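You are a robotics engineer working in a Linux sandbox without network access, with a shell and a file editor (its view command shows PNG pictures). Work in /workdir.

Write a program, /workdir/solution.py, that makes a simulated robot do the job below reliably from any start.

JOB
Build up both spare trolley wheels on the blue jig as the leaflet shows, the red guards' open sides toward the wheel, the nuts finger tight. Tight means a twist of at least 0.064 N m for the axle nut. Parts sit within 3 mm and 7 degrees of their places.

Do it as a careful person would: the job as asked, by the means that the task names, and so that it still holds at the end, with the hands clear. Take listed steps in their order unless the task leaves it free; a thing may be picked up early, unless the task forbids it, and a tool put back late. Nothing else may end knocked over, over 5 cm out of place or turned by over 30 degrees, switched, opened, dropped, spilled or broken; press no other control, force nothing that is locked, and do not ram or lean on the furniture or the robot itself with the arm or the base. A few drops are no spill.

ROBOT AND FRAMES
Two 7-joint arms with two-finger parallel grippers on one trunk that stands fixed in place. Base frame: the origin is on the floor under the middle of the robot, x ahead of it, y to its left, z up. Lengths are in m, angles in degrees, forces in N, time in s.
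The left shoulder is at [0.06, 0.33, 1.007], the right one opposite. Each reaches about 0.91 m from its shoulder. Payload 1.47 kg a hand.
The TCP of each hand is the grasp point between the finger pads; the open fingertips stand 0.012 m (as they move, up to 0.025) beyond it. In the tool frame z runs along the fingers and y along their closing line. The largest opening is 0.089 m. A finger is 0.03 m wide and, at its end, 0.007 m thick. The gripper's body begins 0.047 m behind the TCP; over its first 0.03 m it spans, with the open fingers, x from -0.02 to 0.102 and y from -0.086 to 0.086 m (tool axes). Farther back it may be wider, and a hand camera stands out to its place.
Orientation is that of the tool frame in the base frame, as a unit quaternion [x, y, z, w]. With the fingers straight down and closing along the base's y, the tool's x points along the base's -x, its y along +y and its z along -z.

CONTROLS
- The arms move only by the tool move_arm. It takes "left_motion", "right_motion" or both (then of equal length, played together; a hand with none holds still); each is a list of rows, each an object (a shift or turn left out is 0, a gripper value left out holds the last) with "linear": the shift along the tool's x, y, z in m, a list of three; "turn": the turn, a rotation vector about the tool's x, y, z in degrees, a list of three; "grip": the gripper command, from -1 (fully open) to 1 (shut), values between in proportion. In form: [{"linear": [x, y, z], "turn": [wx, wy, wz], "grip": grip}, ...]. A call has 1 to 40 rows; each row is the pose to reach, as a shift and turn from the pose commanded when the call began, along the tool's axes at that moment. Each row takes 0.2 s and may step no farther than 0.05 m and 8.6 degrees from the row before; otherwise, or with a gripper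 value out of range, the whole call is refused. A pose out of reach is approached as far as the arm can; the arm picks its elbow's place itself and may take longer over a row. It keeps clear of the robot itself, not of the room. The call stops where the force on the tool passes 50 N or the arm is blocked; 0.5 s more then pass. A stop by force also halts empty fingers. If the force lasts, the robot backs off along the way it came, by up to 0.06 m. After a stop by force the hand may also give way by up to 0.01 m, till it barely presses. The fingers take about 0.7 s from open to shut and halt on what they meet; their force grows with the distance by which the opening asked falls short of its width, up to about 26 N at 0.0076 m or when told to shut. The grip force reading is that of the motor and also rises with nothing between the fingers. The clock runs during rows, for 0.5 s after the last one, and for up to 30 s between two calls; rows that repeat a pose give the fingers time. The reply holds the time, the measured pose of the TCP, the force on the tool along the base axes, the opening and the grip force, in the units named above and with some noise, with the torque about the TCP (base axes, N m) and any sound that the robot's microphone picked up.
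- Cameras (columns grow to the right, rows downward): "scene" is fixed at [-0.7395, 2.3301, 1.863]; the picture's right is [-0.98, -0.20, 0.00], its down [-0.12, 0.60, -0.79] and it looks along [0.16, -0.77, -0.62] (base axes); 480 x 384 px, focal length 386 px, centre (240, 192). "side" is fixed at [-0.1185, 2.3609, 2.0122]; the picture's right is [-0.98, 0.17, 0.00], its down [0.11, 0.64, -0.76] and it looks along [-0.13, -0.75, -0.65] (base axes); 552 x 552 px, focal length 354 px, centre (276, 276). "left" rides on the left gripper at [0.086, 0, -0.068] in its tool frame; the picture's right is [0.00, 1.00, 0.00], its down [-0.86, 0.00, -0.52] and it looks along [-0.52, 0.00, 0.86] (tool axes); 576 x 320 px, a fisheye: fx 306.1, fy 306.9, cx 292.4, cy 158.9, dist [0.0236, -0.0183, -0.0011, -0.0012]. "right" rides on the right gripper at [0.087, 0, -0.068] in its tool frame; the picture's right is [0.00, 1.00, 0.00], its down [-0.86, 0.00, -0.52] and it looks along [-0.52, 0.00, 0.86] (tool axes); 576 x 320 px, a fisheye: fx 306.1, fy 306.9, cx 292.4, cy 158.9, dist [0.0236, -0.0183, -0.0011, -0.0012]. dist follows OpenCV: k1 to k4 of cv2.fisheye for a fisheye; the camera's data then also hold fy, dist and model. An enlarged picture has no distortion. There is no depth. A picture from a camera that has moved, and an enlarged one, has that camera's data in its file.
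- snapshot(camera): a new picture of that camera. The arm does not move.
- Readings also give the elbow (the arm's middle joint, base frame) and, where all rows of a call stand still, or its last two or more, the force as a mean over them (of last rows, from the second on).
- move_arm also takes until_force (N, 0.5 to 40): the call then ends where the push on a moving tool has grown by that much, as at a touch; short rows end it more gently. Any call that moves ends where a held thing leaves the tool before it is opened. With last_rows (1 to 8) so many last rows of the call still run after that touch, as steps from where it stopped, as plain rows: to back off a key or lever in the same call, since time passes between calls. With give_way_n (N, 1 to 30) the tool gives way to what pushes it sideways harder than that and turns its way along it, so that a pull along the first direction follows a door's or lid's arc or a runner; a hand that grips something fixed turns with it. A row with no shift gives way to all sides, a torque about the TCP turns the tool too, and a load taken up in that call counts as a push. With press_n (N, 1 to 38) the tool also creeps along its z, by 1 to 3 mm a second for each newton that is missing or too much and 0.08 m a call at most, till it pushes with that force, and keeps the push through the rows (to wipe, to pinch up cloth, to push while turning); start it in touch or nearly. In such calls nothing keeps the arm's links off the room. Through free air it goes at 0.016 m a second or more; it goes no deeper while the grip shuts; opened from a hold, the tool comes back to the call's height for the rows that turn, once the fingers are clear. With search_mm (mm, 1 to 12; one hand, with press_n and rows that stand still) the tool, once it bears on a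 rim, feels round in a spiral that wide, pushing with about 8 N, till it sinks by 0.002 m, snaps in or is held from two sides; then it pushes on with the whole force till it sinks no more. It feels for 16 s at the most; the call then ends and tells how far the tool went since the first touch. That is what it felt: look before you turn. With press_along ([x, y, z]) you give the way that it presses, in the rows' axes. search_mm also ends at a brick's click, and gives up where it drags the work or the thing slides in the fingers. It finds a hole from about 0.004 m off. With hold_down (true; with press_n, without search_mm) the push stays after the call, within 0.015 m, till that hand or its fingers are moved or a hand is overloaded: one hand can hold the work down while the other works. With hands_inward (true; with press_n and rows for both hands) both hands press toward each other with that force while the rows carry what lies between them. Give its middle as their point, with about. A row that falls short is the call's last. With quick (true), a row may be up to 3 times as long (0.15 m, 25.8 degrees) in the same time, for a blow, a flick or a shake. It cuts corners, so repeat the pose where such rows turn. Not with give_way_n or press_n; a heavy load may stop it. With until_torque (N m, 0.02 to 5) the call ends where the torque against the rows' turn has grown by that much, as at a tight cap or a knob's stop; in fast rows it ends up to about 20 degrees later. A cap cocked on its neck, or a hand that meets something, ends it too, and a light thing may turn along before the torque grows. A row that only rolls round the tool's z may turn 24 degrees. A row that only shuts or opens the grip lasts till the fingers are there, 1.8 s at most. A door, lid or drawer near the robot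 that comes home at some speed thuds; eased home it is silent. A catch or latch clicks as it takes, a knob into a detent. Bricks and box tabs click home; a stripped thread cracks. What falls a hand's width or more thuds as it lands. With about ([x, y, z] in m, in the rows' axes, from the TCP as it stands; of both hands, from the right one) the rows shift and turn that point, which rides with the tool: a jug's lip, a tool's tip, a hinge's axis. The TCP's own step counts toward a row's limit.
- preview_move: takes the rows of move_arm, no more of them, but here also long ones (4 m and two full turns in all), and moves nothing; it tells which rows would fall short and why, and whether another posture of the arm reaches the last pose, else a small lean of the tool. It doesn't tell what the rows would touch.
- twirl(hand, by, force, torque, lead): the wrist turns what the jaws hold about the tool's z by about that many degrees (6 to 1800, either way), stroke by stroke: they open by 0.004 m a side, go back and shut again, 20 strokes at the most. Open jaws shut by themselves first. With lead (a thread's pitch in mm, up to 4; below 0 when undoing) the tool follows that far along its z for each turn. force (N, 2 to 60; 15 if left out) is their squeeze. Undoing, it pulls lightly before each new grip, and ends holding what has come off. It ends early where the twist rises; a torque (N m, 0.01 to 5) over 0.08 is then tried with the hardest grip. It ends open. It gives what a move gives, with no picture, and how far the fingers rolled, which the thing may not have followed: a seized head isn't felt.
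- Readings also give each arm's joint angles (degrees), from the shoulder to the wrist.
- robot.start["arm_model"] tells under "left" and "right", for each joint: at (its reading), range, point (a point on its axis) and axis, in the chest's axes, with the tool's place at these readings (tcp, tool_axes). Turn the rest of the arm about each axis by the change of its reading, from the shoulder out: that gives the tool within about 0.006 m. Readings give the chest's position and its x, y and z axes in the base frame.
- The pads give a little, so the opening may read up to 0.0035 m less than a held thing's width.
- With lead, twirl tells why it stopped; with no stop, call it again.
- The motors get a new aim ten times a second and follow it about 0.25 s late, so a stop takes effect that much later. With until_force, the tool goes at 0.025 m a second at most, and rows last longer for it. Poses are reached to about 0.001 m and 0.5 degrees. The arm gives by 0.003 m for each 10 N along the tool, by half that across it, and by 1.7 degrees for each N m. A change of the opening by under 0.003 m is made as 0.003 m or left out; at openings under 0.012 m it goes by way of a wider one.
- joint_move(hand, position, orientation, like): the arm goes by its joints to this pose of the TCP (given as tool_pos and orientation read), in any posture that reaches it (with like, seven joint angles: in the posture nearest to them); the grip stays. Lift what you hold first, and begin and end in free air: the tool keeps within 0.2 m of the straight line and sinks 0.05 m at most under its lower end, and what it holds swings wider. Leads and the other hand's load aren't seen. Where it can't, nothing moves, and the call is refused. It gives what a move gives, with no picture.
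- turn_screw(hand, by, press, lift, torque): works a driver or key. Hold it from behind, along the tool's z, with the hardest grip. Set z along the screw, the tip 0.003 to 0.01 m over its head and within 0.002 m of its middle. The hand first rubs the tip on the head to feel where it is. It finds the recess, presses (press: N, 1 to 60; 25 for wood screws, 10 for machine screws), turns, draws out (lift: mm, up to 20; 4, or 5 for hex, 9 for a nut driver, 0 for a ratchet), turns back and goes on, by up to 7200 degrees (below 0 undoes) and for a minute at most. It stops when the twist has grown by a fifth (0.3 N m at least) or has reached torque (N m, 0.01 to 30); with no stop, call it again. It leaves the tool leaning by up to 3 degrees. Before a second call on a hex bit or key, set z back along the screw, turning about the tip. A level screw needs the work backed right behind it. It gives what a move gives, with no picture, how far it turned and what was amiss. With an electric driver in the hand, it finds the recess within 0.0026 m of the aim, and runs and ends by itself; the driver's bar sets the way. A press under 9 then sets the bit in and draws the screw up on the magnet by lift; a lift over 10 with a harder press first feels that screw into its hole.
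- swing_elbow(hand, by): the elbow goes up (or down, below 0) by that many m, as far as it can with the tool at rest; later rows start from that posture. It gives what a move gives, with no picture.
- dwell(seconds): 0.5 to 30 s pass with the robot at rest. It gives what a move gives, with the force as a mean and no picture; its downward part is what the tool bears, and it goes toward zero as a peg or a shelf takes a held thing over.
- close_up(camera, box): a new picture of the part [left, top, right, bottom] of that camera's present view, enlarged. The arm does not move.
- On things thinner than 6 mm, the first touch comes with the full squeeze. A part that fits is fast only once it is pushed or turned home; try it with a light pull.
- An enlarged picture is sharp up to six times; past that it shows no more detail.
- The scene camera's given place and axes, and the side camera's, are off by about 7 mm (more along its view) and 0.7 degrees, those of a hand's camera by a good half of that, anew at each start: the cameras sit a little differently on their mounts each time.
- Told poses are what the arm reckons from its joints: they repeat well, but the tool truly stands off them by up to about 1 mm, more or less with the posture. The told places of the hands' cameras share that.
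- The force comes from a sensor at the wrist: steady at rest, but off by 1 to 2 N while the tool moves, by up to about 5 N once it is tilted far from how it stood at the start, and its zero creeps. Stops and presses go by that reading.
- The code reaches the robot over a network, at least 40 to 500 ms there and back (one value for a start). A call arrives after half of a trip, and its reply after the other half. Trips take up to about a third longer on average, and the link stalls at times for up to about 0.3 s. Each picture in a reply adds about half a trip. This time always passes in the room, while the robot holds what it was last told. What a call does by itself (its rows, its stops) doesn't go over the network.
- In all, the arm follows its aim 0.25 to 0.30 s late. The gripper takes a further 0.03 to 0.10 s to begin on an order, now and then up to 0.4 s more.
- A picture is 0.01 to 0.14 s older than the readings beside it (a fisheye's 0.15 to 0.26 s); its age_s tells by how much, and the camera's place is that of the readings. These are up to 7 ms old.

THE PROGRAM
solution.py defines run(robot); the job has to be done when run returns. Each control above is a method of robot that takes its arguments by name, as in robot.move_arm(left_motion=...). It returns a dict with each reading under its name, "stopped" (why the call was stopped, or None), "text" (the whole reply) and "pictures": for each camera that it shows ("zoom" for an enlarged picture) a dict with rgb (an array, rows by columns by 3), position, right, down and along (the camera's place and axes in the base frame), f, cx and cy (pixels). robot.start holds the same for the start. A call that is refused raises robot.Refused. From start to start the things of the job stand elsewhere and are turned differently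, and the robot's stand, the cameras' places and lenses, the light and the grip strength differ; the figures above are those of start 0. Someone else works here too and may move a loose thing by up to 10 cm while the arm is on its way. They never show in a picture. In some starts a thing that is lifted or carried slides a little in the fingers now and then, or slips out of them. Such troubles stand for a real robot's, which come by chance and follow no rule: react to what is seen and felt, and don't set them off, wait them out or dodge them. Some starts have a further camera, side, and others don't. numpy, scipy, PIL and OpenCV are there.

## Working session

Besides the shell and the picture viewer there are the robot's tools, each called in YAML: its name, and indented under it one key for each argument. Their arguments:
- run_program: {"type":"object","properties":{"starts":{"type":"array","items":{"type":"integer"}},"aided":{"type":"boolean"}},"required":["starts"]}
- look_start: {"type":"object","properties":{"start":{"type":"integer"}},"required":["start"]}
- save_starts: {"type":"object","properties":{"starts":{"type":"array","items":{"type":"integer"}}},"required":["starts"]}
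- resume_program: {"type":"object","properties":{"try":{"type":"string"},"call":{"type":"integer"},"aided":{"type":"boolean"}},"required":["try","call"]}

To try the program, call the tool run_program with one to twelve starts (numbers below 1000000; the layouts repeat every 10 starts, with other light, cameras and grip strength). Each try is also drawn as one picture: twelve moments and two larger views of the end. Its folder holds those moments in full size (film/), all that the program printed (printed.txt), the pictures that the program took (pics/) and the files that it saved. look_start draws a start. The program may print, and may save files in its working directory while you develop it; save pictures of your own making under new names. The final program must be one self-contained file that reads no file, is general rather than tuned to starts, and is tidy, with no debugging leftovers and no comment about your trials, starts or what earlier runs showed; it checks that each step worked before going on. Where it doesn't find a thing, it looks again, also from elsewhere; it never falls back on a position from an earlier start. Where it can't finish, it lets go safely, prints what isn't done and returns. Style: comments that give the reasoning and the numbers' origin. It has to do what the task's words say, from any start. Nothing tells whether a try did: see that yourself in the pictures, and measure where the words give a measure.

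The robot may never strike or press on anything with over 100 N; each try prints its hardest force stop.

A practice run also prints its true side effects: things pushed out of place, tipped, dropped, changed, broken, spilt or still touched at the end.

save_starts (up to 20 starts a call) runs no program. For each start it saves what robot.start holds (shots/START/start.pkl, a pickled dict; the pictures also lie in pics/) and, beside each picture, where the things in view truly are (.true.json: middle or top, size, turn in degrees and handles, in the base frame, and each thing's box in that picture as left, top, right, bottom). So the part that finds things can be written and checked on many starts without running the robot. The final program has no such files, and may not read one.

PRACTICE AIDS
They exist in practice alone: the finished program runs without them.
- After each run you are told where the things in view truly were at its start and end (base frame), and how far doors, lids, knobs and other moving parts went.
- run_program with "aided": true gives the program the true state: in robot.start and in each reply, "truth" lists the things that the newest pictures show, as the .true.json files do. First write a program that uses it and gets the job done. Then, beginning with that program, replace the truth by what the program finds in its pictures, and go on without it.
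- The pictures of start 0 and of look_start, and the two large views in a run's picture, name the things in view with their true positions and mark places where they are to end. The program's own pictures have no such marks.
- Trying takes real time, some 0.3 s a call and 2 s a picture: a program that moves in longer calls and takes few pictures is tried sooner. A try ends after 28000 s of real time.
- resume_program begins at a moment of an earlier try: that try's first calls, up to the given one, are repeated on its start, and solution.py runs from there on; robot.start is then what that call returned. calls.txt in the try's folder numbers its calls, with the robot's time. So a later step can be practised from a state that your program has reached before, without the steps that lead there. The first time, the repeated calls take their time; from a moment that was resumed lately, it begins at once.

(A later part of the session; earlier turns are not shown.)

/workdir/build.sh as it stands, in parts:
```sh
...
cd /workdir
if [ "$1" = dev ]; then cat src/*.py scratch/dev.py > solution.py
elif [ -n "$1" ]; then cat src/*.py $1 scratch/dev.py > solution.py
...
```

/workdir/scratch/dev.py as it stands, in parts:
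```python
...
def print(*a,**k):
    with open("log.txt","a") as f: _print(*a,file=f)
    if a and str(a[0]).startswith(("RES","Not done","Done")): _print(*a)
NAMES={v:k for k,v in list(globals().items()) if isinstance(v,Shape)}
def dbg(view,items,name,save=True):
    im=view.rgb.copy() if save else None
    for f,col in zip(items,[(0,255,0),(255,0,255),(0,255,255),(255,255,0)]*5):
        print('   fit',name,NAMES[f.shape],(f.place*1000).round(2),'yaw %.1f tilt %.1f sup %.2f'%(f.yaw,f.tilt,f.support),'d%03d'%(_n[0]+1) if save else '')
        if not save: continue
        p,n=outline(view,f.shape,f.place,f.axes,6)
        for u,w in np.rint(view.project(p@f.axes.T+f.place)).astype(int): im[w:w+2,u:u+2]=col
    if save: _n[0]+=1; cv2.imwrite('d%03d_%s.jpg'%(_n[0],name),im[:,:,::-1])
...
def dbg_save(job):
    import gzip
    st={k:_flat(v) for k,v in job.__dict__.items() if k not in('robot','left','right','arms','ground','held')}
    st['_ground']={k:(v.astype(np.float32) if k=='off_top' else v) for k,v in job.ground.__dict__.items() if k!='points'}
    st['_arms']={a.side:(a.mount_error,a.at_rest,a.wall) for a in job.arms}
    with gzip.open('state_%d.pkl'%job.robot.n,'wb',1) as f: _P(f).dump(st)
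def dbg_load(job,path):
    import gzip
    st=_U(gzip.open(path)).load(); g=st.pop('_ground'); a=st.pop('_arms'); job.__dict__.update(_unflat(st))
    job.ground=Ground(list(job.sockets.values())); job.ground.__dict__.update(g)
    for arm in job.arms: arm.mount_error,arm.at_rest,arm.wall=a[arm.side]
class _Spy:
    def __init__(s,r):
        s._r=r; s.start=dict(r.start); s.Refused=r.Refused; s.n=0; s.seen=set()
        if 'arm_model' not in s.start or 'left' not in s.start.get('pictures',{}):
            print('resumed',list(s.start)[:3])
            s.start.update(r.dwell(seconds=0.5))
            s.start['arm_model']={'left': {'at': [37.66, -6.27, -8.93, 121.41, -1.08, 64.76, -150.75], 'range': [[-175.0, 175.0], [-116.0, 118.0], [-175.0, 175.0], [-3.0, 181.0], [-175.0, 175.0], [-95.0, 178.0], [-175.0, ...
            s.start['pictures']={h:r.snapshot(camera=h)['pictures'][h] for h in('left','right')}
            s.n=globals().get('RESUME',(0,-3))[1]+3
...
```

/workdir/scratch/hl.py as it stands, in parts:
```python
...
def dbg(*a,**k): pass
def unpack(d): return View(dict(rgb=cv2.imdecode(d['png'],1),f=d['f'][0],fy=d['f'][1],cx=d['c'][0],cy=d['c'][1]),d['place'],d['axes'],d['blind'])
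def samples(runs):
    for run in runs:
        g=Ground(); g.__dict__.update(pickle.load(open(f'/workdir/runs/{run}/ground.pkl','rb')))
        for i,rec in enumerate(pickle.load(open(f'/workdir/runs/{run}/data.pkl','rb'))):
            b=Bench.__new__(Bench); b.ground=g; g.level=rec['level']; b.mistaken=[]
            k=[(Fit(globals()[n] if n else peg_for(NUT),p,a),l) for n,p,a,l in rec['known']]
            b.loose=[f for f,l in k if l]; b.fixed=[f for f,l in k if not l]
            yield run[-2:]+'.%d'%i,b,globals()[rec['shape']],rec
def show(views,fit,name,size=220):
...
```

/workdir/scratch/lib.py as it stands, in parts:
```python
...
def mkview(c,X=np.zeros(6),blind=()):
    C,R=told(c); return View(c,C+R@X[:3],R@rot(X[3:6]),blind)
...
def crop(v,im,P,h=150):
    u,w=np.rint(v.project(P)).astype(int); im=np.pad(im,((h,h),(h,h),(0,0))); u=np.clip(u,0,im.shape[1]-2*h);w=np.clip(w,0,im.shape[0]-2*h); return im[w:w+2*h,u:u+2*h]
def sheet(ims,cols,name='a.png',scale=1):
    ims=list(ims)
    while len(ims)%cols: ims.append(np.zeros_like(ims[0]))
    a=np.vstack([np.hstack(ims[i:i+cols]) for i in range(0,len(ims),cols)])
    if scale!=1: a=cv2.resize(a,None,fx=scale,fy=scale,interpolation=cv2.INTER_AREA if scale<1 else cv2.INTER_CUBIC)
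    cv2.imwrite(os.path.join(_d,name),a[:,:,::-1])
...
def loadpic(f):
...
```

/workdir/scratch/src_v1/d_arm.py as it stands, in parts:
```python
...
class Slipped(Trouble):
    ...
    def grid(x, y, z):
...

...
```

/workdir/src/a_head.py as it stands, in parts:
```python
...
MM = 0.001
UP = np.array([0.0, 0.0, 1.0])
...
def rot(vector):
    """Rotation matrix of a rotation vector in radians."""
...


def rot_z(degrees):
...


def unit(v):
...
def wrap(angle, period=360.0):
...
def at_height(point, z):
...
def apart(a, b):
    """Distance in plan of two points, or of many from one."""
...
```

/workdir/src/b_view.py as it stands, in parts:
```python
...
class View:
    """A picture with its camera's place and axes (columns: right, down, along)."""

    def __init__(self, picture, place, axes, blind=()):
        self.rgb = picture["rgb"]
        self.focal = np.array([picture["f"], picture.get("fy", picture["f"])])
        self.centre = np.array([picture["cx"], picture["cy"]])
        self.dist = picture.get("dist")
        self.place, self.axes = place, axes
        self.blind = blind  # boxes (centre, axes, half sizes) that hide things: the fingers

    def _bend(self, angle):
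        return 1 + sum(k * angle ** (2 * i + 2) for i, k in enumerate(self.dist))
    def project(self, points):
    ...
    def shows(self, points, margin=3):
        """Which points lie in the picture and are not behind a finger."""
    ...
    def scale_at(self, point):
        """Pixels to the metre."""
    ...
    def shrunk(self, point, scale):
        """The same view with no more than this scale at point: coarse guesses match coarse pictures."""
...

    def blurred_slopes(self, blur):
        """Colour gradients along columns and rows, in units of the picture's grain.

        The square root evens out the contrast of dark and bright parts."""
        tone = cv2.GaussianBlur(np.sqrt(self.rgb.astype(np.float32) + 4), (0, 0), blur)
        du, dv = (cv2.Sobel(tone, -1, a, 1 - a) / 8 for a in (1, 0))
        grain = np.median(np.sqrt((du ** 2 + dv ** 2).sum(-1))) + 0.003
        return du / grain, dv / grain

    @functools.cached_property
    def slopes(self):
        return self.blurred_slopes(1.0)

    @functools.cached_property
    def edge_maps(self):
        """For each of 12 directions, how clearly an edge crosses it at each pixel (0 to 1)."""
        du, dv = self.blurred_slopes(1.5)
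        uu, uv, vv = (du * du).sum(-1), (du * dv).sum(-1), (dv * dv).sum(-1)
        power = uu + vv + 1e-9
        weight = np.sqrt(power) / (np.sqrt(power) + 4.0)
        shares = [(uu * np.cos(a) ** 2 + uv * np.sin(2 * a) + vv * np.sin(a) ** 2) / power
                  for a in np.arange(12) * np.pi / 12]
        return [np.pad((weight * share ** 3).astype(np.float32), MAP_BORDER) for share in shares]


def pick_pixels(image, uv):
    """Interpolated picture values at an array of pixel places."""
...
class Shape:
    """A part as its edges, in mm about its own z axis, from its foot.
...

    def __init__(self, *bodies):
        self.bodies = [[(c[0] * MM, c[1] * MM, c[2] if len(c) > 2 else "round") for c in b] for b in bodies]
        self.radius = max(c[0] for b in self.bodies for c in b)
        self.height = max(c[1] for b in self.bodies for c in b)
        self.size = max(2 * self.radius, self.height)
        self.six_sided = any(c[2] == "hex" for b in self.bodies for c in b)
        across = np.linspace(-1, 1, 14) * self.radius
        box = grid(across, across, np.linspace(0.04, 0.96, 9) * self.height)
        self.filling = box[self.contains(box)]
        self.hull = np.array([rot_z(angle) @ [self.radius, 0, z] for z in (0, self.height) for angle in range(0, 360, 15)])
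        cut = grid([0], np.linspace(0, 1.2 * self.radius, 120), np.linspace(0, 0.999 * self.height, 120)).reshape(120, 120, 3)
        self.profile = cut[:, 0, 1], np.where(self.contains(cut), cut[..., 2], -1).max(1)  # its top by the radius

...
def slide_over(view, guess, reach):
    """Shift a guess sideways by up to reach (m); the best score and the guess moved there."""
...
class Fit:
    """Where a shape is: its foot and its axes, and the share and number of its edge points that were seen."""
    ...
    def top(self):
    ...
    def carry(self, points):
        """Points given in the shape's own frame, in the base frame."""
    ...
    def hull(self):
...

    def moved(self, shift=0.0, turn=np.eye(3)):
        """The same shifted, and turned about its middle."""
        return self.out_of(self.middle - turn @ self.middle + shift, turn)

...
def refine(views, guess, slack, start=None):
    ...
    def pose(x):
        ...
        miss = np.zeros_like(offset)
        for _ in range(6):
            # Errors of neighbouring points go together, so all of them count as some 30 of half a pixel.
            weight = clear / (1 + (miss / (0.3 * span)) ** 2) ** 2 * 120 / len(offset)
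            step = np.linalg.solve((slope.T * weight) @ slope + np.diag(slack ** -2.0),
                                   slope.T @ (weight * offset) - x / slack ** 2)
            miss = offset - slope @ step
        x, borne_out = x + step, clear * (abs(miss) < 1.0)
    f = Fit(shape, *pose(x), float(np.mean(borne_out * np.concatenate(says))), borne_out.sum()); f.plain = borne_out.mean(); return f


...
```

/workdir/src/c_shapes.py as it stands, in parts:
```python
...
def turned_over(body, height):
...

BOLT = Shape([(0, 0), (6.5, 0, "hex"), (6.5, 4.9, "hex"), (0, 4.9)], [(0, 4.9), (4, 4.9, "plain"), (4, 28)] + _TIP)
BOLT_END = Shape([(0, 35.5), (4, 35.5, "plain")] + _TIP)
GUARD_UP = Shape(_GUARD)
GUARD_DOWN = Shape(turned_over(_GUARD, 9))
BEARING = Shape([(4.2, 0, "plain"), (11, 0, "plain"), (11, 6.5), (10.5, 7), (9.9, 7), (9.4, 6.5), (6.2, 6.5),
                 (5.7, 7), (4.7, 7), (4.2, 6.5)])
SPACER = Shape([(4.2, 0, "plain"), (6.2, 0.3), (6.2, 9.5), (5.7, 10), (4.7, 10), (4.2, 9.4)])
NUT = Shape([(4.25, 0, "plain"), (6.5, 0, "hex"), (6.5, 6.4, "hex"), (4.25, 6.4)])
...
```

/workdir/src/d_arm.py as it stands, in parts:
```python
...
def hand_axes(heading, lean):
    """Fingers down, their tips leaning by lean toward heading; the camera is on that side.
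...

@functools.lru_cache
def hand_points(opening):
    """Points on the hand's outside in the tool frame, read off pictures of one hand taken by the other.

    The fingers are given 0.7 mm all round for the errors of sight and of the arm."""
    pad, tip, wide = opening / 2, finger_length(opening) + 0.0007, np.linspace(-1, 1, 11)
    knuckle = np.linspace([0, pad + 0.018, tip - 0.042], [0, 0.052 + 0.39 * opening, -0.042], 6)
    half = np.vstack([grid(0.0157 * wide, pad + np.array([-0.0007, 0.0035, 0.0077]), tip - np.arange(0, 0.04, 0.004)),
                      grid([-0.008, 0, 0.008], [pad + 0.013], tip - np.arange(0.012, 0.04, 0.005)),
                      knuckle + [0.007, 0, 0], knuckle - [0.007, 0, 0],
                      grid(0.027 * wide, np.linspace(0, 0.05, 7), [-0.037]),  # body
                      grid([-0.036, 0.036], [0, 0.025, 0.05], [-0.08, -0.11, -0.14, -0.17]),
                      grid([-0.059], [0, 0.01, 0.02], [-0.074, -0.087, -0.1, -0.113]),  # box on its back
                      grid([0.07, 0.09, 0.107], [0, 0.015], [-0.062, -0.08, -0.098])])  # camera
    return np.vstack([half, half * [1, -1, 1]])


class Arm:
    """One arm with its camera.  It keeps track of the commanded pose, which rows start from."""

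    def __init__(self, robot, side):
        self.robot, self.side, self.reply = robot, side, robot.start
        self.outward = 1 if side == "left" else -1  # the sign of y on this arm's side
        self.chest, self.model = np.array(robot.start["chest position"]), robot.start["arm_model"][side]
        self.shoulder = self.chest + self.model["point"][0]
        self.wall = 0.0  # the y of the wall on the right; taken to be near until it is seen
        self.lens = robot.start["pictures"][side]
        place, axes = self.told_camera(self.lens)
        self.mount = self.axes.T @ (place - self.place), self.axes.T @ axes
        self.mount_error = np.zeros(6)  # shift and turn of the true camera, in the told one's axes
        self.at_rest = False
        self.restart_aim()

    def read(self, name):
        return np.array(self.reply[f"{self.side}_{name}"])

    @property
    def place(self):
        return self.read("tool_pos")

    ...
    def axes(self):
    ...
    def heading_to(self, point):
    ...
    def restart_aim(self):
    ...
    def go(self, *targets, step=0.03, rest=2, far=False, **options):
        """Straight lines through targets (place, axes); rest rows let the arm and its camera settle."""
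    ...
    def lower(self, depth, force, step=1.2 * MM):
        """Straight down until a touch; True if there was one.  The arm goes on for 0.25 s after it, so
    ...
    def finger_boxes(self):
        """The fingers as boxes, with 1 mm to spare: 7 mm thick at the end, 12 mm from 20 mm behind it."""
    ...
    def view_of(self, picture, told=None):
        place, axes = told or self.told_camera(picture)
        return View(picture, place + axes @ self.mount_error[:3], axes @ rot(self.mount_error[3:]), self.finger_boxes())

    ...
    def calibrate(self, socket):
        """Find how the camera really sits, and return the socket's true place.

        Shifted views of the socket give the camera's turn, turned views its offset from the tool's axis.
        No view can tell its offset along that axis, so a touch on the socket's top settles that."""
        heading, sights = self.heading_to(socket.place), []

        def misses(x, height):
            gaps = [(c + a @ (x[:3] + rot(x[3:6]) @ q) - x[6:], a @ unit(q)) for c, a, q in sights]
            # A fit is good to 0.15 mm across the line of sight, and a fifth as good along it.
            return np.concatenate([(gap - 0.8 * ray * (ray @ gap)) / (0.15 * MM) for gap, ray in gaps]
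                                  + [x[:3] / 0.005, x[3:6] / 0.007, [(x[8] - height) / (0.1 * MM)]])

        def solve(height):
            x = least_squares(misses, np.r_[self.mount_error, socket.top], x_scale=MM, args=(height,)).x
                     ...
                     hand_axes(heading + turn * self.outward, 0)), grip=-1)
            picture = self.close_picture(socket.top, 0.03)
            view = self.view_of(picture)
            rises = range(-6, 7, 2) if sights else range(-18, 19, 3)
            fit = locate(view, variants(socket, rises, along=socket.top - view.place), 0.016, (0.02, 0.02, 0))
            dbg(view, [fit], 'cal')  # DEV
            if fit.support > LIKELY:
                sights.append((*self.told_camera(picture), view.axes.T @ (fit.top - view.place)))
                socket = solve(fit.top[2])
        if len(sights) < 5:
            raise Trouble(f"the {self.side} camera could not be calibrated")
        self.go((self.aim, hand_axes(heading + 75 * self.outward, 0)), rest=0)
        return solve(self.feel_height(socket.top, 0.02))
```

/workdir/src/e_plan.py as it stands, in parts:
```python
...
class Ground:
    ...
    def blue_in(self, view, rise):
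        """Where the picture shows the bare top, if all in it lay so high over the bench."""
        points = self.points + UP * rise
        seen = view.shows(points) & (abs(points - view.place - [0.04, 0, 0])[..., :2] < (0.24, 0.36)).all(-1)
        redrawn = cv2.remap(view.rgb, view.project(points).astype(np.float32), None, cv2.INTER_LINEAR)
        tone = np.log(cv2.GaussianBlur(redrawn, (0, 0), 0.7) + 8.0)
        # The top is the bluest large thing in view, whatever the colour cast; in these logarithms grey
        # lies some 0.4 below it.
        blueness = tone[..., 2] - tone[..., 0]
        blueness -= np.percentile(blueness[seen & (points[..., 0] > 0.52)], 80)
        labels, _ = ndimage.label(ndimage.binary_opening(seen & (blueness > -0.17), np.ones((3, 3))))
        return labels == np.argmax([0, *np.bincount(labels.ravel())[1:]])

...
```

```bash
cd /workdir; cat > scratch/t22.py <<'E'
exec(open('/workdir/scratch/hl.py').read())
ims=[]
for name,b,shape,rec in samples(['022_start50','022_start54']):
    if shape is not BOLT: continue
    t=rec['truth']; c=np.array(t['centre']); print(name,t)
    for k in (1,3):
        for v in map(unpack,rec['pairs'][k][2]):
            h=int(v.scale_at(c)*0.03); ims.append(cv2.resize(crop(v,v.rgb,c,h),(300,300),interpolation=cv2.INTER_CUBIC))
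sheet(ims,4,'a.png')
E
python3 scratch/t22.py
```

```text
50.0 {'name': 'axle bolt', 'centre': [0.518, -0.112, 0.745], 'size': [0.013, 0.015, 0.042], 'yaw': 90.0, 'tilt': 94, 'foot_top_z': [0.737, 0.753]}
50.1 {'name': 'axle bolt', 'centre': [0.667, 0.002, 0.759], 'size': [0.013, 0.015, 0.042], 'yaw': 112.0, 'tilt': 94, 'foot_top_z': [0.751, 0.767]}
54.0 {'name': 'axle bolt', 'centre': [0.567, 0.014, 0.745], 'size': [0.013, 0.015, 0.042], 'yaw': -161.0, 'tilt': 94, 'foot_top_z': [0.737, 0.753]}
54.1 {'name': 'axle bolt', 'centre': [0.639, -0.385, 0.76], 'size': [0.013, 0.015, 0.042], 'yaw': -74.0, 'tilt': 90, 'foot_top_z': [0.75, 0.77]}
```

View /workdir/scratch/a.png

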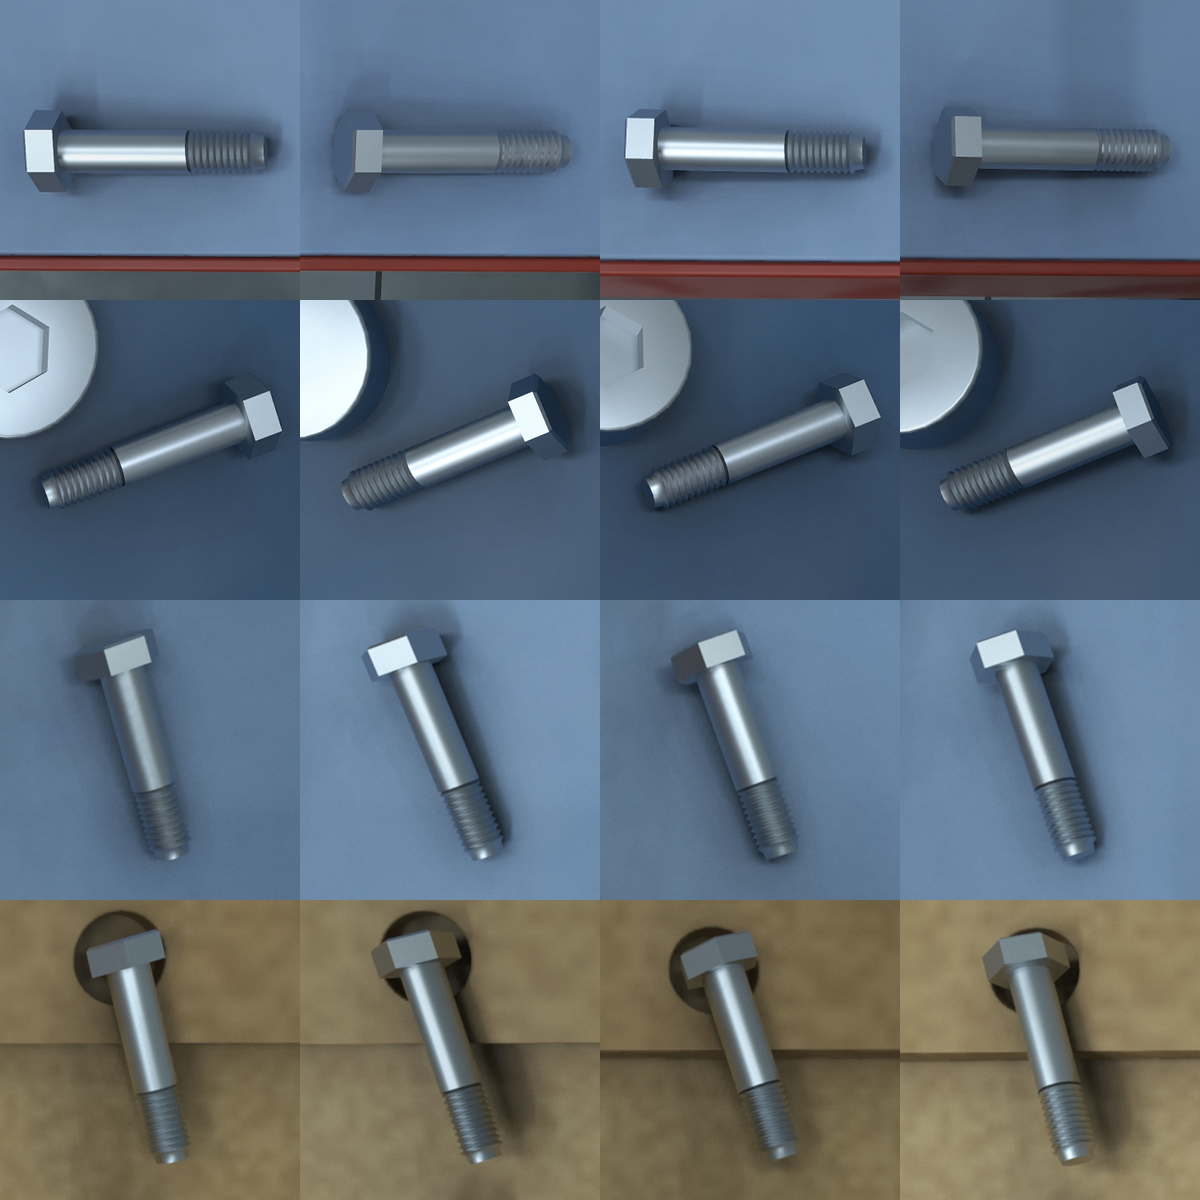

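```bash
cd /workdir; cat > scratch/t23.py <<'E'
exec(open('/workdir/scratch/hl.py').read())
HEAD=[(0, 0), (6.5, 0, "hex"), (6.5, 4.9, "hex"), (0, 4.9)]
def mk(r,rings): return Shape(HEAD,[(0,4.9),(r,4.9,'plain')]+[(r,z) for z in rings]+[(r,42.2),(0,42.2)])
DIR={'50.0':-90,'50.1':112,'54.0':-161,'54.1':-168}
def lying(shape,c,yaw,tilt=94,spin=0): return Fit(shape,c-UP*shape.height/2).moved(turn=rot_z(yaw)@rot([0,np.radians(tilt),0])@rot_z(spin))
S=[(n,b,r) for n,b,sh,r in samples(['022_start50','022_start54']) if sh is BOLT]
for r in (2.4,2.8,3.2,3.6,4):
  for scale in (1000,1600):
    shape=mk(r,[28]); out=[]
    for name,b,rec in S:
        c=np.array(rec['truth']['centre'])
        for k in (0,2):
            for v in map(unpack,rec['pairs'][k][2]):
                v=v.shrunk(c,scale); spot=at_height(rec['pairs'][k][1],c[2])
                tr=[slide_over(v,lying(shape,spot,y),0.045)+(y,) for y in range(0,360,8)]
                good=[t for t in tr if apart(t[1].middle,c)<0.004 and abs(wrap(t[2]-DIR[name]))<9]
                rev=[t for t in tr if apart(t[1].middle,c)<0.02 and abs(wrap(t[2]-DIR[name]))>165]
                bad=[t for t in tr if apart(t[1].middle,c)>0.025]
                out.append([max([t[0] for t in x],default=0) for x in (good,rev,bad)])
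    out=np.array(out); print(r,scale,'good',out[:,0].round(2),'\n     rev',out[:,1].round(2),'\n     bad',out[:,2].round(2),flush=True)
E
time python3 scratch/t23.py
```

```text
2.4 1000 good [0.43 0.43 0.38 0.41 0.46 0.41 0.46 0.4  0.44 0.5  0.36 0.41 0.   0.44 0.36 0.39] 
     rev [0.43 0.37 0.35 0.36 0.41 0.35 0.44 0.31 0.38 0.38 0.37 0.36 0.41 0.36 0.32 0.35] 
     bad [0.44 0.3  0.32 0.35 0.42 0.35 0.38 0.38 0.35 0.31 0.32 0.35 0.35 0.3  0.26 0.29]
2.4 1600 good [0.49 0.48 0.44 0.46 0.47 0.45 0.52 0.45 0.51 0.5  0.43 0.46 0.44 0.46 0.35 0.45] 
     rev [0.4  0.42 0.37 0.37 0.39 0.38 0.43 0.34 0.37 0.36 0.36 0.39 0.39 0.32 0.33 0.34] 
     bad [0.49 0.43 0.29 0.34 0.42 0.34 0.36 0.34 0.39 0.35 0.31 0.33 0.34 0.36 0.25 0.28]
2.8 1000 good [0.43 0.   0.38 0.4  0.43 0.41 0.47 0.4  0.44 0.49 0.35 0.4  0.   0.44 0.35 0.38] 
     rev [0.43 0.37 0.35 0.39 0.41 0.34 0.42 0.32 0.37 0.37 0.38 0.37 0.41 0.36 0.33 0.34] 
     bad [0.43 0.3  0.31 0.34 0.42 0.35 0.38 0.37 0.35 0.3  0.32 0.33 0.33 0.29 0.28 0.31]
2.8 1600 good [0.49 0.47 0.44 0.47 0.47 0.42 0.52 0.43 0.51 0.49 0.45 0.46 0.45 0.46 0.36 0.44] 
     rev [0.42 0.41 0.38 0.37 0.4  0.37 0.46 0.35 0.37 0.37 0.37 0.38 0.39 0.34 0.33 0.33] 
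     bad [0.45 0.39 0.28 0.33 0.42 0.34 0.35 0.36 0.37 0.31 0.31 0.34 0.33 0.35 0.23 0.27]
3.2 1000 good [0.44 0.41 0.36 0.39 0.43 0.37 0.47 0.38 0.41 0.44 0.   0.38 0.   0.41 0.35 0.36] 
     rev [0.43 0.38 0.35 0.38 0.39 0.34 0.43 0.33 0.38 0.35 0.37 0.37 0.42 0.33 0.33 0.35] 
     bad [0.45 0.31 0.3  0.36 0.42 0.37 0.37 0.36 0.36 0.3  0.32 0.33 0.32 0.3  0.25 0.3 ]
3.2 1600 good [0.48 0.5  0.44 0.44 0.46 0.43 0.52 0.43 0.47 0.47 0.43 0.44 0.44 0.42 0.36 0.41] 
     rev [0.41 0.4  0.36 0.38 0.39 0.35 0.45 0.35 0.36 0.36 0.38 0.39 0.38 0.33 0.35 0.32] 
     bad [0.42 0.3  0.28 0.32 0.42 0.33 0.36 0.36 0.38 0.29 0.31 0.34 0.33 0.31 0.26 0.27]
3.6 1000 good [0.44 0.   0.36 0.41 0.42 0.37 0.43 0.37 0.4  0.44 0.36 0.4  0.   0.4  0.34 0.37] 
     rev [0.38 0.38 0.36 0.36 0.39 0.36 0.43 0.34 0.37 0.35 0.36 0.36 0.41 0.33 0.32 0.33] 
     bad [0.43 0.32 0.3  0.36 0.44 0.38 0.35 0.38 0.34 0.29 0.32 0.32 0.33 0.3  0.25 0.3 ]
3.6 1600 good [0.49 0.47 0.43 0.43 0.46 0.4  0.47 0.41 0.45 0.47 0.41 0.42 0.39 0.41 0.35 0.38] 
     rev [0.41 0.42 0.36 0.38 0.39 0.37 0.44 0.36 0.38 0.37 0.37 0.4  0.38 0.31 0.32 0.31] 
     bad [0.43 0.37 0.29 0.34 0.41 0.35 0.37 0.37 0.36 0.3  0.31 0.33 0.33 0.27 0.25 0.27]
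4 1000 good [0.43 0.   0.39 0.41 0.4  0.36 0.43 0.35 0.4  0.46 0.   0.41 0.   0.38 0.   0.36] 
     rev [0.38 0.38 0.34 0.36 0.38 0.36 0.44 0.34 0.36 0.35 0.35 0.35 0.4  0.34 0.33 0.32] 
     bad [0.4  0.32 0.29 0.36 0.43 0.38 0.36 0.38 0.34 0.27 0.3  0.32 0.33 0.27 0.27 0.32]
4 1600 good [0.49 0.44 0.43 0.41 0.46 0.39 0.47 0.38 0.43 0.49 0.41 0.42 0.39 0.38 0.33 0.38] 
     rev [0.41 0.42 0.36 0.39 0.39 0.37 0.43 0.35 0.37 0.36 0.37 0.4  0.37 0.3  0.32 0.3 ] 
     bad [0.44 0.31 0.3  0.35 0.4  0.36 0.36 0.35 0.34 0.29 0.31 0.32 0.32 0.32 0.25 0.27]
real	0m20.005s
user	0m17.758s
sys	0m1.542s
```

```bash
cd /workdir; cat > scratch/t24.py <<'E'
exec(open('/workdir/scratch/hl.py').read())
ims=[]
def chroma(rgb):
    t=np.log(cv2.GaussianBlur(rgb,(0,0),1.5)+8.0); return t[...,2]-t[...,0]
def cm(c): return cv2.applyColorMap(np.clip((c+0.7)/1.4*255,0,255).astype(np.uint8),cv2.COLORMAP_TURBO)[...,::-1]
for name,b,shape,rec in samples(['022_start50','022_start54']):
    if shape is not BOLT: continue
    t=rec['truth']; c=np.array(t['centre'])
    for v in map(unpack,rec['pairs'][0][2]):
        h=int(v.scale_at(c)*0.04); im=crop(v,v.rgb,c,h); ims.append(cv2.resize(cm(chroma(im)),(240,240),interpolation=cv2.INTER_AREA))
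        ch=chroma(v.rgb); u,w=np.rint(v.project(c)).astype(int); print(name,'centre %.2f'%ch[w,u],'median %.2f'%np.median(ch), 'scale %.1f'%(v.scale_at(c)/1000))
p=loadpic('runs/021_start57/pics/080_zoom.png'); ims.append(cv2.resize(cm(chroma(p['rgb'])),(240,240),interpolation=cv2.INTER_AREA)); ims.append(cv2.resize(p['rgb'],(240,240),interpolation=cv2.INTER_AREA))
ims+= [cm(np.tile(np.linspace(-.7,.7,240),(240,1)))]
sheet(ims,4,'a.png')
for run in sorted(glob.glob('runs/01[67]_start*'))+sorted(glob.glob('runs/02[123]_start*')):
    fs=sorted(glob.glob(run+'/d*_cal.jpg')); out=[]
    for f in fs[1:2]+fs[8:9]:
        im=cv2.imread(f)[...,::-1]; ch=chroma(np.ascontiguousarray(im)); h=len(ch)//2; L=im[...,1]; m=(L>np.percentile(L,85))
        out.append('sock %.2f (L%d) rest %.2f'%(np.median(ch[m]),np.median(L[m]),np.percentile(ch,70)))
    print(run[-11:],out)
E
python3 scratch/t24.py
```

```text
50.0 centre 0.18 median 0.23 scale 2.7
50.0 centre 0.11 median 0.24 scale 2.6
50.1 centre 0.04 median 0.42 scale 2.9
50.1 centre 0.17 median 0.46 scale 2.8
54.0 centre 0.20 median 0.39 scale 2.7
54.0 centre 0.16 median 0.41 scale 2.7
54.1 centre 0.15 median 0.08 scale 2.9
54.1 centre 0.15 median -0.38 scale 2.9
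016_start40 ['sock 0.07 (L232) rest 0.37', 'sock 0.02 (L188) rest 0.38']
016_start49 ['sock 0.06 (L176) rest 0.33', 'sock 0.11 (L151) rest 0.42']
017_start50 ['sock 0.12 (L236) rest 0.42', 'sock 0.18 (L185) rest 0.50']
017_start51 ['sock 0.13 (L196) rest 0.42', 'sock 0.17 (L162) rest 0.51']
017_start52 ['sock 0.04 (L245) rest 0.34', 'sock 0.13 (L207) rest 0.48']
017_start53 ['sock 0.00 (L237) rest 0.28', 'sock 0.12 (L213) rest 0.46']
017_start54 ['sock 0.04 (L229) rest 0.32', 'sock 0.15 (L188) rest 0.48']
017_start55 ['sock 0.11 (L199) rest 0.38', 'sock 0.16 (L204) rest 0.48']
017_start56 ['sock -0.01 (L230) rest 0.25', 'sock 0.09 (L168) rest 0.42']
017_start57 ['sock 0.08 (L238) rest 0.38', 'sock 0.07 (L196) rest 0.38']
017_start58 ['sock 0.04 (L242) rest 0.31', 'sock 0.07 (L184) rest 0.40']
017_start59 ['sock 0.16 (L198) rest 0.46', 'sock 0.22 (L182) rest 0.53']
021_start56 ['sock -0.01 (L222) rest 0.25', 'sock 0.09 (L162) rest 0.42']
021_start57 ['sock 0.04 (L254) rest 0.37', 'sock 0.07 (L196) rest 0.38']
022_start50 ['sock 0.13 (L230) rest 0.42', 'sock 0.17 (L203) rest 0.49']
022_start54 ['sock 0.04 (L216) rest 0.32', 'sock 0.15 (L163) rest 0.47']
023_start50 ['sock 0.13 (L231) rest 0.42', 'sock 0.18 (L195) rest 0.50']
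023_start51 ['sock 0.14 (L179) rest 0.42', 'sock 0.17 (L170) rest 0.50']
```

View /workdir/scratch/a.png

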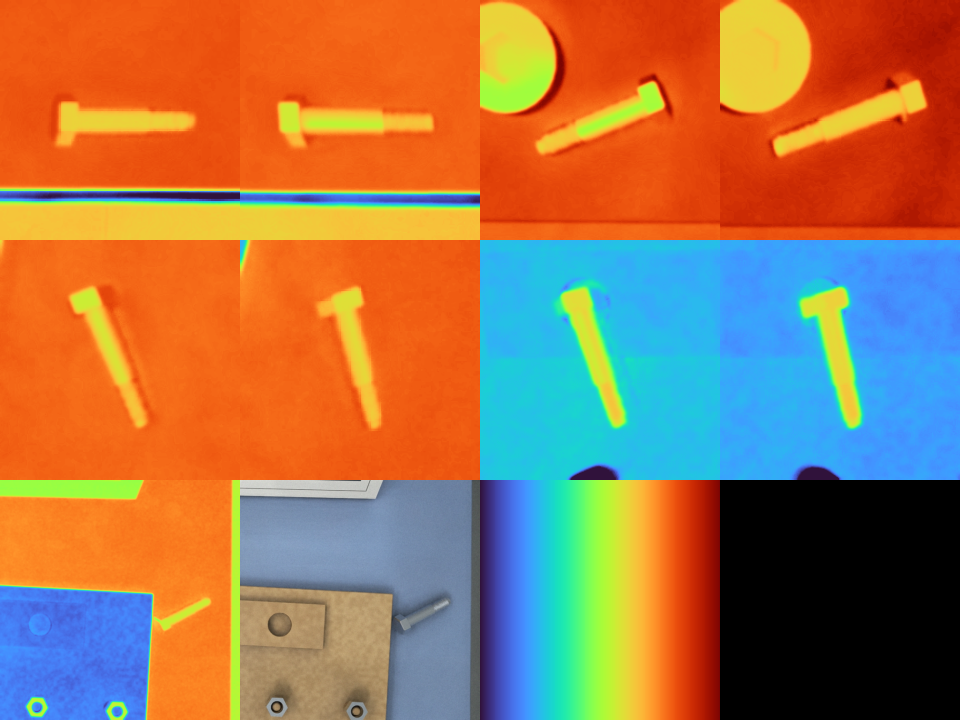

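```bash
cd /workdir; cat > scratch/t23.py <<'E'
exec(open('/workdir/scratch/hl.py').read())
def hues(v,floor):
    rgb=v.rgb+8.0; im=(rgb/rgb.sum(-1,keepdims=True)*400).astype(np.float32)
    w=View(dict(rgb=im,f=v.focal[0],fy=v.focal[1],cx=v.centre[0],cy=v.centre[1]),v.place,v.axes,v.blind); return w
_bs=View.blurred_slopes
FLOOR=0.003
def bs(self,blur):
    tone = cv2.GaussianBlur(np.sqrt(self.rgb.astype(np.float32) + 4), (0, 0), blur)
    du, dv = (cv2.Sobel(tone, -1, a, 1 - a) / 8 for a in (1, 0))
    grain = np.median(np.sqrt((du ** 2 + dv ** 2).sum(-1))) + FLOOR
    return du / grain, dv / grain
View.blurred_slopes=bs
def mk(h,r,r2): return Shape([(0,0),(h,0),(h,4.9),(r,4.9,'plain'),(r,28,'plain'),(r2,28,'plain'),(r2,42),(0,42)])
DIR={'50.0':-90,'50.1':112,'54.0':-161,'54.1':-168}
def lying(shape,c,yaw,tilt=94,spin=0): return Fit(shape,c-UP*shape.height/2).moved(turn=rot_z(yaw)@rot([0,np.radians(tilt),0])@rot_z(spin))
S=[(n,b,r) for n,b,sh,r in samples(['022_start50','022_start54']) if sh is BOLT]
for FLOOR,par,scale in [(0.003,(4,2.9,2.1),1600),(0.015,(4,2.9,2.1),1600),(0.015,(4,2.9,2.1),1000),(0.015,(4,2.9,2.1),2600),(0.015,(5,3.1,2.3),1600)]:
    shape=mk(*par); out=[]
    for name,b,rec in S:
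        c=np.array(rec['truth']['centre'])
        for k in (0,2):
            for v in map(unpack,rec['pairs'][k][2]):
                v=hues(v.shrunk(c,scale),0); spot=at_height(rec['pairs'][k][1],c[2])
                tr=[slide_over(v,lying(shape,spot,y),0.045)+(y,) for y in range(0,360,6)]
                good=[t for t in tr if apart(t[1].middle,c)<0.004 and abs(wrap(t[2]-DIR[name]))<9]
                rev=[t for t in tr if apart(t[1].middle,c)<0.02 and abs(wrap(t[2]-DIR[name]))>165]
                bad=[t for t in tr if apart(t[1].middle,c)>0.025]
                out.append([max([t[0] for t in x],default=0) for x in (good,rev,bad)])
    out=np.array(out); print(FLOOR,par,scale,'\n    good',out[:,0].round(2),'\n     rev',out[:,1].round(2),'\n     bad',out[:,2].round(2),flush=True)
E
time python3 scratch/t23.py
```

```text
0.003 (4, 2.9, 2.1) 1600 
    good [0.56 0.49 0.55 0.5  0.59 0.48 0.58 0.49 0.44 0.54 0.45 0.5  0.51 0.58 0.55 0.55] 
     rev [0.49 0.4  0.42 0.42 0.5  0.38 0.47 0.39 0.38 0.4  0.36 0.37 0.44 0.45 0.45 0.42] 
     bad [0.44 0.39 0.39 0.41 0.32 0.36 0.32 0.29 0.39 0.4  0.34 0.29 0.34 0.33 0.36 0.37]
0.015 (4, 2.9, 2.1) 1600 
    good [0.46 0.41 0.44 0.41 0.51 0.4  0.5  0.41 0.36 0.44 0.37 0.4  0.44 0.52 0.49 0.49] 
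     rev [0.39 0.   0.   0.   0.42 0.31 0.39 0.31 0.29 0.32 0.27 0.28 0.37 0.4  0.39 0.37] 
     bad [0.39 0.36 0.36 0.36 0.24 0.31 0.24 0.23 0.34 0.35 0.27 0.25 0.31 0.29 0.32 0.33]
0.015 (4, 2.9, 2.1) 1000 
    good [0.46 0.43 0.47 0.43 0.49 0.4  0.49 0.44 0.38 0.49 0.37 0.42 0.52 0.59 0.5  0.5 ] 
     rev [0.4  0.   0.36 0.   0.45 0.34 0.44 0.36 0.33 0.34 0.29 0.36 0.49 0.46 0.45 0.44] 
     bad [0.4  0.38 0.33 0.36 0.29 0.25 0.27 0.25 0.37 0.4  0.28 0.3  0.34 0.33 0.34 0.35]
0.015 (4, 2.9, 2.1) 2600 
    good [0.39 0.43 0.38 0.4  0.47 0.34 0.49 0.35 0.36 0.41 0.34 0.4  0.44 0.54 0.47 0.48] 
     rev [0.33 0.27 0.   0.   0.36 0.3  0.36 0.29 0.25 0.27 0.24 0.24 0.32 0.37 0.34 0.32] 
     bad [0.37 0.33 0.35 0.35 0.24 0.28 0.21 0.24 0.28 0.3  0.21 0.23 0.31 0.26 0.32 0.29]
0.015 (5, 3.1, 2.3) 1600 
    good [0.44 0.38 0.46 0.42 0.46 0.4  0.44 0.41 0.38 0.45 0.37 0.42 0.48 0.55 0.49 0.54] 
     rev [0.33 0.22 0.   0.   0.38 0.29 0.36 0.29 0.25 0.26 0.26 0.27 0.35 0.35 0.35 0.37] 
     bad [0.41 0.38 0.35 0.35 0.25 0.23 0.25 0.22 0.35 0.35 0.26 0.26 0.3  0.27 0.33 0.32]
real	0m11.779s
user	0m10.720s
sys	0m1.121s
```

```bash
cd /workdir; cp -r src scratch/src_v2; python3 - <<'E'
import re
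def sub(path, a, b, n=1):
    s=open(path).read(); assert s.count(a)>=1,(path,a); open(path,'w').write(s.replace(a,b) if n==0 else s.replace(a,b,n))
p='src/b_view.py'
sub(p,'''    def __init__(self, picture, place, axes, blind=()):''','''    def __init__(self, picture, place, axes, blind=(), grey=0.0):''')
sub(p,'''that hide things: the fingers
''','''that hide things: the fingers
        self.grey = grey  # how blue this camera shows bare steel
''')
sub(p,'''    def blurred_slopes(self, blur):''','''    @functools.cached_property
    def blue_over_red(self):
        tone = np.log(cv2.GaussianBlur(self.rgb, (0, 0), 1.2) + np.float32(8))
        return tone[..., 2] - tone[..., 0]

    def hue(self, points):
        """How much bluer than steel these points look, whatever their shade: the bench and the jig read
        0.3 to 0.4, the wooden boards -0.5, brass and the guards' red under -1."""
        return pick_pixels(self.blue_over_red, self.project(points))[..., 0] - self.grey

    def blurred_slopes(self, blur):''')
sub(p,'''    f = Fit(shape, *pose(x), float(np.mean(borne_out * np.concatenate(says))), borne_out.sum()); f.plain = borne_out.mean(); return f
''','''    return Fit(shape, *pose(x), float(np.mean(borne_out * np.concatenate(says))), borne_out.sum())
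''')
sub(p,'''    def __init__(self, *bodies):
''','''    def __init__(self, *bodies, hues=(-0.2, 0.15)):
        self.hues = hues  # steel and grey plastic, unless told otherwise
''')
sub(p,'''    def moved(self, shift=0.0''','''    def has_its_colour(self, view):
        """Polished steel mirrors the bench at its sides, so a fifth of the part's outline has to do."""
        hue, (least, most) = view.hue(self.carry(self.shape.filling)), self.shape.hues
        return np.mean((least < hue) & (hue < most)) > 0.2

    def moved(self, shift=0.0''')
p='src/c_shapes.py'
sub(p,'GUARD_UP = Shape(_GUARD)','GUARD_UP = Shape(_GUARD, hues=RED_OR_BRASS)')
sub(p,'GUARD_DOWN = Shape(turned_over(_GUARD, 9))','GUARD_DOWN = Shape(turned_over(_GUARD, 9), hues=RED_OR_BRASS)')
sub(p,'(4.7, 10), (4.2, 9.4)])','(4.7, 10), (4.2, 9.4)], hues=RED_OR_BRASS)')
sub(p,'''
BOLT = Shape(''','''RED_OR_BRASS = -np.inf, -0.85

BOLT = Shape(''')
open(p,'a').write('''

@functools.lru_cache
def bolt_stencil(yaw):
    """Weights, on a 0.5 mm grid, that compare the grey stripe of a lying bolt with the 4 mm round it.

    The stripe is 8.4 mm wide at the head, 5.8 mm along the shank and 4.2 mm along the thread."""
    along, across, _ = (grid(*[np.arange(-26, 26.1, 0.5)] * 2, [0]) @ rot_z(yaw)).T
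    outside = np.maximum(abs(across) - np.interp(along, [-16.2, -16, 6.9, 7.1], [4.2, 2.9, 2.9, 2.1]), abs(along) - 21)
    stripe = np.clip(0.5 - 2 * outside, 0, 1)
    halo = (outside < 4) - stripe
    return (stripe / stripe.sum() - halo / halo.sum()).reshape(105, 105).astype(np.float32)


def lying_bolt(view, spot, reach):
    """The best match for a bolt that lies at spot's height within reach of it.

    Its sides mirror the bench and show no edges; its top mirrors the room, as a grey stripe."""
    steps = np.arange(-reach - 0.026, reach + 0.026, 0.5 * MM)
    points = spot + grid(steps, steps, [0]).reshape(len(steps), -1, 3)
    grey = np.exp(-(view.hue(points) / 0.19) ** 4).astype(np.float32) * view.shows(points)
    scores = np.array([cv2.filter2D(grey, -1, bolt_stencil(yaw))[52:-52, 52:-52] for yaw in range(0, 360, 4)])
    k, row, column = np.unravel_index(scores.argmax(), scores.shape)
    fit = Fit(BOLT, points[row + 52, column + 52] - UP * BOLT.height / 2, support=scores.max(), evidence=np.inf)
    # It rests on a flat of its head and on its tip, which is 4 degrees lower.
    return fit.moved(turn=rot_z(4 * k) @ rot([0, np.radians(94), 0]))


def lying_bolt_pair(views, spot, reach):
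    """The same from two views, at the height where their lines of sight cross."""
    fits = [lying_bolt(view, spot, reach) for view in views]
    rays = [unit(fit.middle - view.place) for fit, view in zip(fits, views)]
    lengths = np.linalg.lstsq(np.transpose([rays[0], -rays[1]]), views[1].place - views[0].place, rcond=None)[0]
    ends = [view.place + ray * length for view, ray, length in zip(views, rays, lengths)]
    fit = fits[0].moved((ends[0] + ends[1]) / 2 - fits[0].middle)
    agree = np.linalg.norm(ends[0] - ends[1]) < 0.004 and fits[0].axes[:, 2] @ fits[1].axes[:, 2] > 0.95
    fit.support = agree * min(fit.support for fit in fits)
    return fit
''')
p='src/e_plan.py'
sub(p,'''        redrawn = cv2.remap(view.rgb, view.project(points).astype(np.float32), None, cv2.INTER_LINEAR)
        tone = np.log(cv2.GaussianBlur(redrawn, (0, 0), 0.7) + 8.0)
        # The top is the bluest large thing in view, whatever the colour cast; in these logarithms grey
        # lies some 0.4 below it.
        blueness = tone[..., 2] - tone[..., 0]
        blueness -= np.percentile(blueness[seen & (points[..., 0] > 0.52)], 80)
        labels, _ = ndimage.label(ndimage.binary_opening(seen & (blueness > -0.17), np.ones((3, 3))))
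''','''        hue = view.hue(points)  # the top is the bluest large thing in view, whatever the colour cast
        blue = seen & (hue > np.percentile(hue[seen & (points[..., 0] > 0.52)], 80) - 0.17)
        labels, _ = ndimage.label(ndimage.binary_opening(blue, np.ones((3, 3))))
''')
p='src/d_arm.py'
sub(p,'''        self.at_rest = False
        self.restart_aim()
''','''        self.grey = 0.0
        self.at_rest = False
        self.restart_aim()
''')
sub(p,'''        return View(picture, place + axes @ self.mount_error[:3], axes @ rot(self.mount_error[3:]), self.finger_boxes())''',
'''        shift, turn = self.mount_error[:3], rot(self.mount_error[3:])
        return View(picture, place + axes @ shift, axes @ turn, self.finger_boxes(), self.grey)''')
sub(p,'''        No view can tell its offset along that axis, so a touch on the socket's top settles that."""
        heading, sights = self.heading_to(socket.place), []
''','''        No view can tell its offset along that axis, so a touch on the socket's top settles that.  The
        socket's steel also shows the camera's colour cast."""
        heading, sights, hues = self.heading_to(socket.place), [], []
''')
sub(p,'''                socket = solve(fit.top[2])
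''','''                hues.append(view.hue(fit.top + 0.7 * (fit.hull[24:] - fit.top)))
                socket = solve(fit.top[2])
''')
sub(p,'''        self.go((self.aim, hand_axes(heading + 75''','''        self.grey = np.median(hues)
        print('grey', self.grey)  # DEV
        self.go((self.aim, hand_axes(heading + 75''')
sub('scratch/dev.py',"(a.mount_error,a.at_rest,a.wall)","(a.mount_error,a.at_rest,a.wall,a.grey)")
sub('scratch/dev.py',"arm.mount_error,arm.at_rest,arm.wall=","arm.mount_error,arm.at_rest,arm.wall,arm.grey=")
sub('scratch/hl.py',"d['place'],d['axes'],d['blind'])","d['place'],d['axes'],d['blind'],GREYS[CUR[0]][int(d['place'][1]<0.0 and not CUR[1])])")
sub('scratch/hl.py',"def dbg(","GREYS={'50':(0.13,0.17),'54':(0.04,0.15)}; CUR=[0,0]\ndef dbg(")
sub('scratch/hl.py',"            yield run","            CUR[:]=run[-2:],rec['pairs'][0][1][1]>0\n            yield run")
s=open('scratch/hl.py').read().replace("[int(d['place'][1]<0.0 and not CUR[1])]","[int(not CUR[1])]"); open('scratch/hl.py','w').write(s)
E
cat > scratch/t25.py <<'E'
exec(open('/workdir/scratch/hl.py').read())
DIR={'50.0':-90,'50.1':112,'54.0':-161,'54.1':-168}
for name,b,shape,rec in samples(['022_start50','022_start54']):
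    c=np.array(rec['truth']['centre']); line='%s %-10s'%(name,rec['shape']); t0=time.time()
    for k in range(4 if shape is BOLT else 1):
        _,spot,vs=rec['pairs'][k]; views=[unpack(v) for v in vs]
        if shape is BOLT:
            f=lying_bolt_pair(views,at_height(spot,b.ground.level+0.012) if k%2==0 else c+[0.003,0.002,0.002],0.012 if k%2 else 0.06)
            a=f.axes[:,2]; line+=' %s d%.0f s%.2f |'%(((f.middle-c)*1000).round(1),wrap(np.degrees(np.arctan2(a[1],a[0]))-DIR[name]),f.support)
        else: line+=' '.join('%.2f'%lying_bolt(v,at_height(spot,b.ground.level+0.012),0.06).support for v in views)
    print(line,'%.1fs'%(time.time()-t0))
p=loadpic('runs/021_start57/pics/080_zoom.png'); v=mkview(p); v.grey=0.07; f=lying_bolt(v,np.array([0.8,-0.44,0.75]),0.06); print(f.middle,f.axes[:,2],f.support)
E
python3 scratch/t25.py
```

```text
50.0 BOLT       [-1.4 -0.4  7.8] d-2 s0.75 | [-0.5 -0.2  7.5] d2 s0.76 | [-1.5 -0.7  6.1] d-2 s0.76 | [-1.8 -0.2  7.5] d-2 s0.78 | 2.8s
50.1 BOLT       [-0.5 -1.4  7. ] d0 s0.81 | [-0.5 -0.4  6.5] d0 s0.85 | [-0.9 -1.5  7.7] d0 s0.83 | [-1.3 -1.4  6.5] d0 s0.82 | 2.6s
50.2 NUT       0.31 0.30 0.9s
50.3 SPACER    0.31 0.31 0.9s
50.4 BEARING   0.35 0.29 0.9s
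50.5 BEARING   0.45 0.64 0.9s
50.6 GUARD_UP  0.27 0.22 0.9s
50.7 GUARD_DOWN0.38 0.37 0.9s
50.8 WHEEL     0.63 0.43 0.9s
54.0 BOLT       [0.3 1.6 3. ] d5 s0.57 | [0.  1.2 2.8] d-3 s0.60 | [1.2 1.7 3.7] d1 s0.59 | [1.3 2.2 2.8] d-3 s0.62 | 2.5s
54.1 BOLT       [1.3 1.2 0.9] d4 s0.81 | [-0.3  0.3  1.3] d4 s0.85 | [1.  0.8 1. ] d4 s0.76 | [1.  0.7 1.3] d4 s0.84 | 2.5s
54.2 NUT       0.23 0.24 0.9s
54.3 NUT       0.28 0.36 0.9s
54.4 SPACER    0.53 0.53 0.9s
54.5 BEARING   0.64 0.61 0.9s
54.6 BEARING   0.84 0.78 0.9s
54.7 BEARING   0.27 0.28 0.9s
54.8 GUARD_UP  0.88 0.81 0.9s
54.9 GUARD_DOWN0.52 0.67 0.9s
54.10 WHEEL     0.36 0.33 0.9s
[ 0.79  -0.477  0.75 ] [ 0.49878203 -0.86391581 -0.06975647] 0.7699893
```

```bash
cd /workdir; python3 - <<'E'
def sub(path, a, b):
    s=open(path).read(); assert s.count(a)==1,(path,a); open(path,'w').write(s.replace(a,b))
p='src/c_shapes.py'
sub(p,"np.exp(-(view.hue(points) / 0.19) ** 4)","np.exp(-((view.hue(points) - 0.03) / 0.21) ** 4)")
sub(p,'''    fit = fits[0].moved((ends[0] + ends[1]) / 2 - fits[0].middle)
''','''    # Across the bolt they cross 1.5 mm over its axis; along it they follow its head's upper flat, 7 mm over.
    over = 0.0015 + 0.0055 * (fits[0].axes[:, 2] @ unit(views[1].place - views[0].place)) ** 2
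    fit = fits[0].moved((ends[0] + ends[1]) / 2 - UP * over - fits[0].middle)
''')
E
cat > scratch/t26.py <<'E'
exec(open('/workdir/scratch/hl.py').read())
ims=[]
for name,b,shape,rec in samples(['022_start50','022_start54']):
    if shape is BOLT: continue
    for k in (0,2):
        _,spot,vs=rec['pairs'][k]; views=[unpack(v) for v in vs]
        for v in views:
            f=lying_bolt(v,at_height(spot,b.ground.level+0.012),0.06)
            if f.support>0.45: ims+=show([v],f,name+' %.2f'%f.support,160)
sheet(ims,8,'a.png')
E
python3 scratch/t26.py; python3 scratch/t25.py | grep BOLT
```

```text
50.0 BOLT       [-1.1 -0.4  0.8] d-2 s0.52 | [-0.5 -0.2  0.6] d2 s0.53 | [-1.3 -0.7 -0.8] d-2 s0.57 | [-1.8 -0.2  0.6] d-2 s0.57 | 2.9s
50.1 BOLT       [-0.9 -0.9  2.9] d0 s0.70 | [-0.5 -0.4  0.3] d0 s0.76 | [-1.1 -1.4  3.2] d4 s0.76 | [-1.3 -1.4  0.3] d0 s0.80 | 2.7s
54.0 BOLT       [0.3 1.6 0.9] d1 s0.74 | [0.  1.2 0.9] d-3 s0.76 | [1.2 1.7 1.6] d1 s0.74 | [0.8 1.9 1.7] d-3 s0.75 | 2.7s
54.1 BOLT       [ 1.3  1.2 -1. ] d4 s0.81 | [-0.3  0.3 -0.7] d4 s0.85 | [ 1.   0.8 -0.9] d4 s0.77 | [ 1.   0.7 -0.7] d4 s0.85 | 2.7s
```

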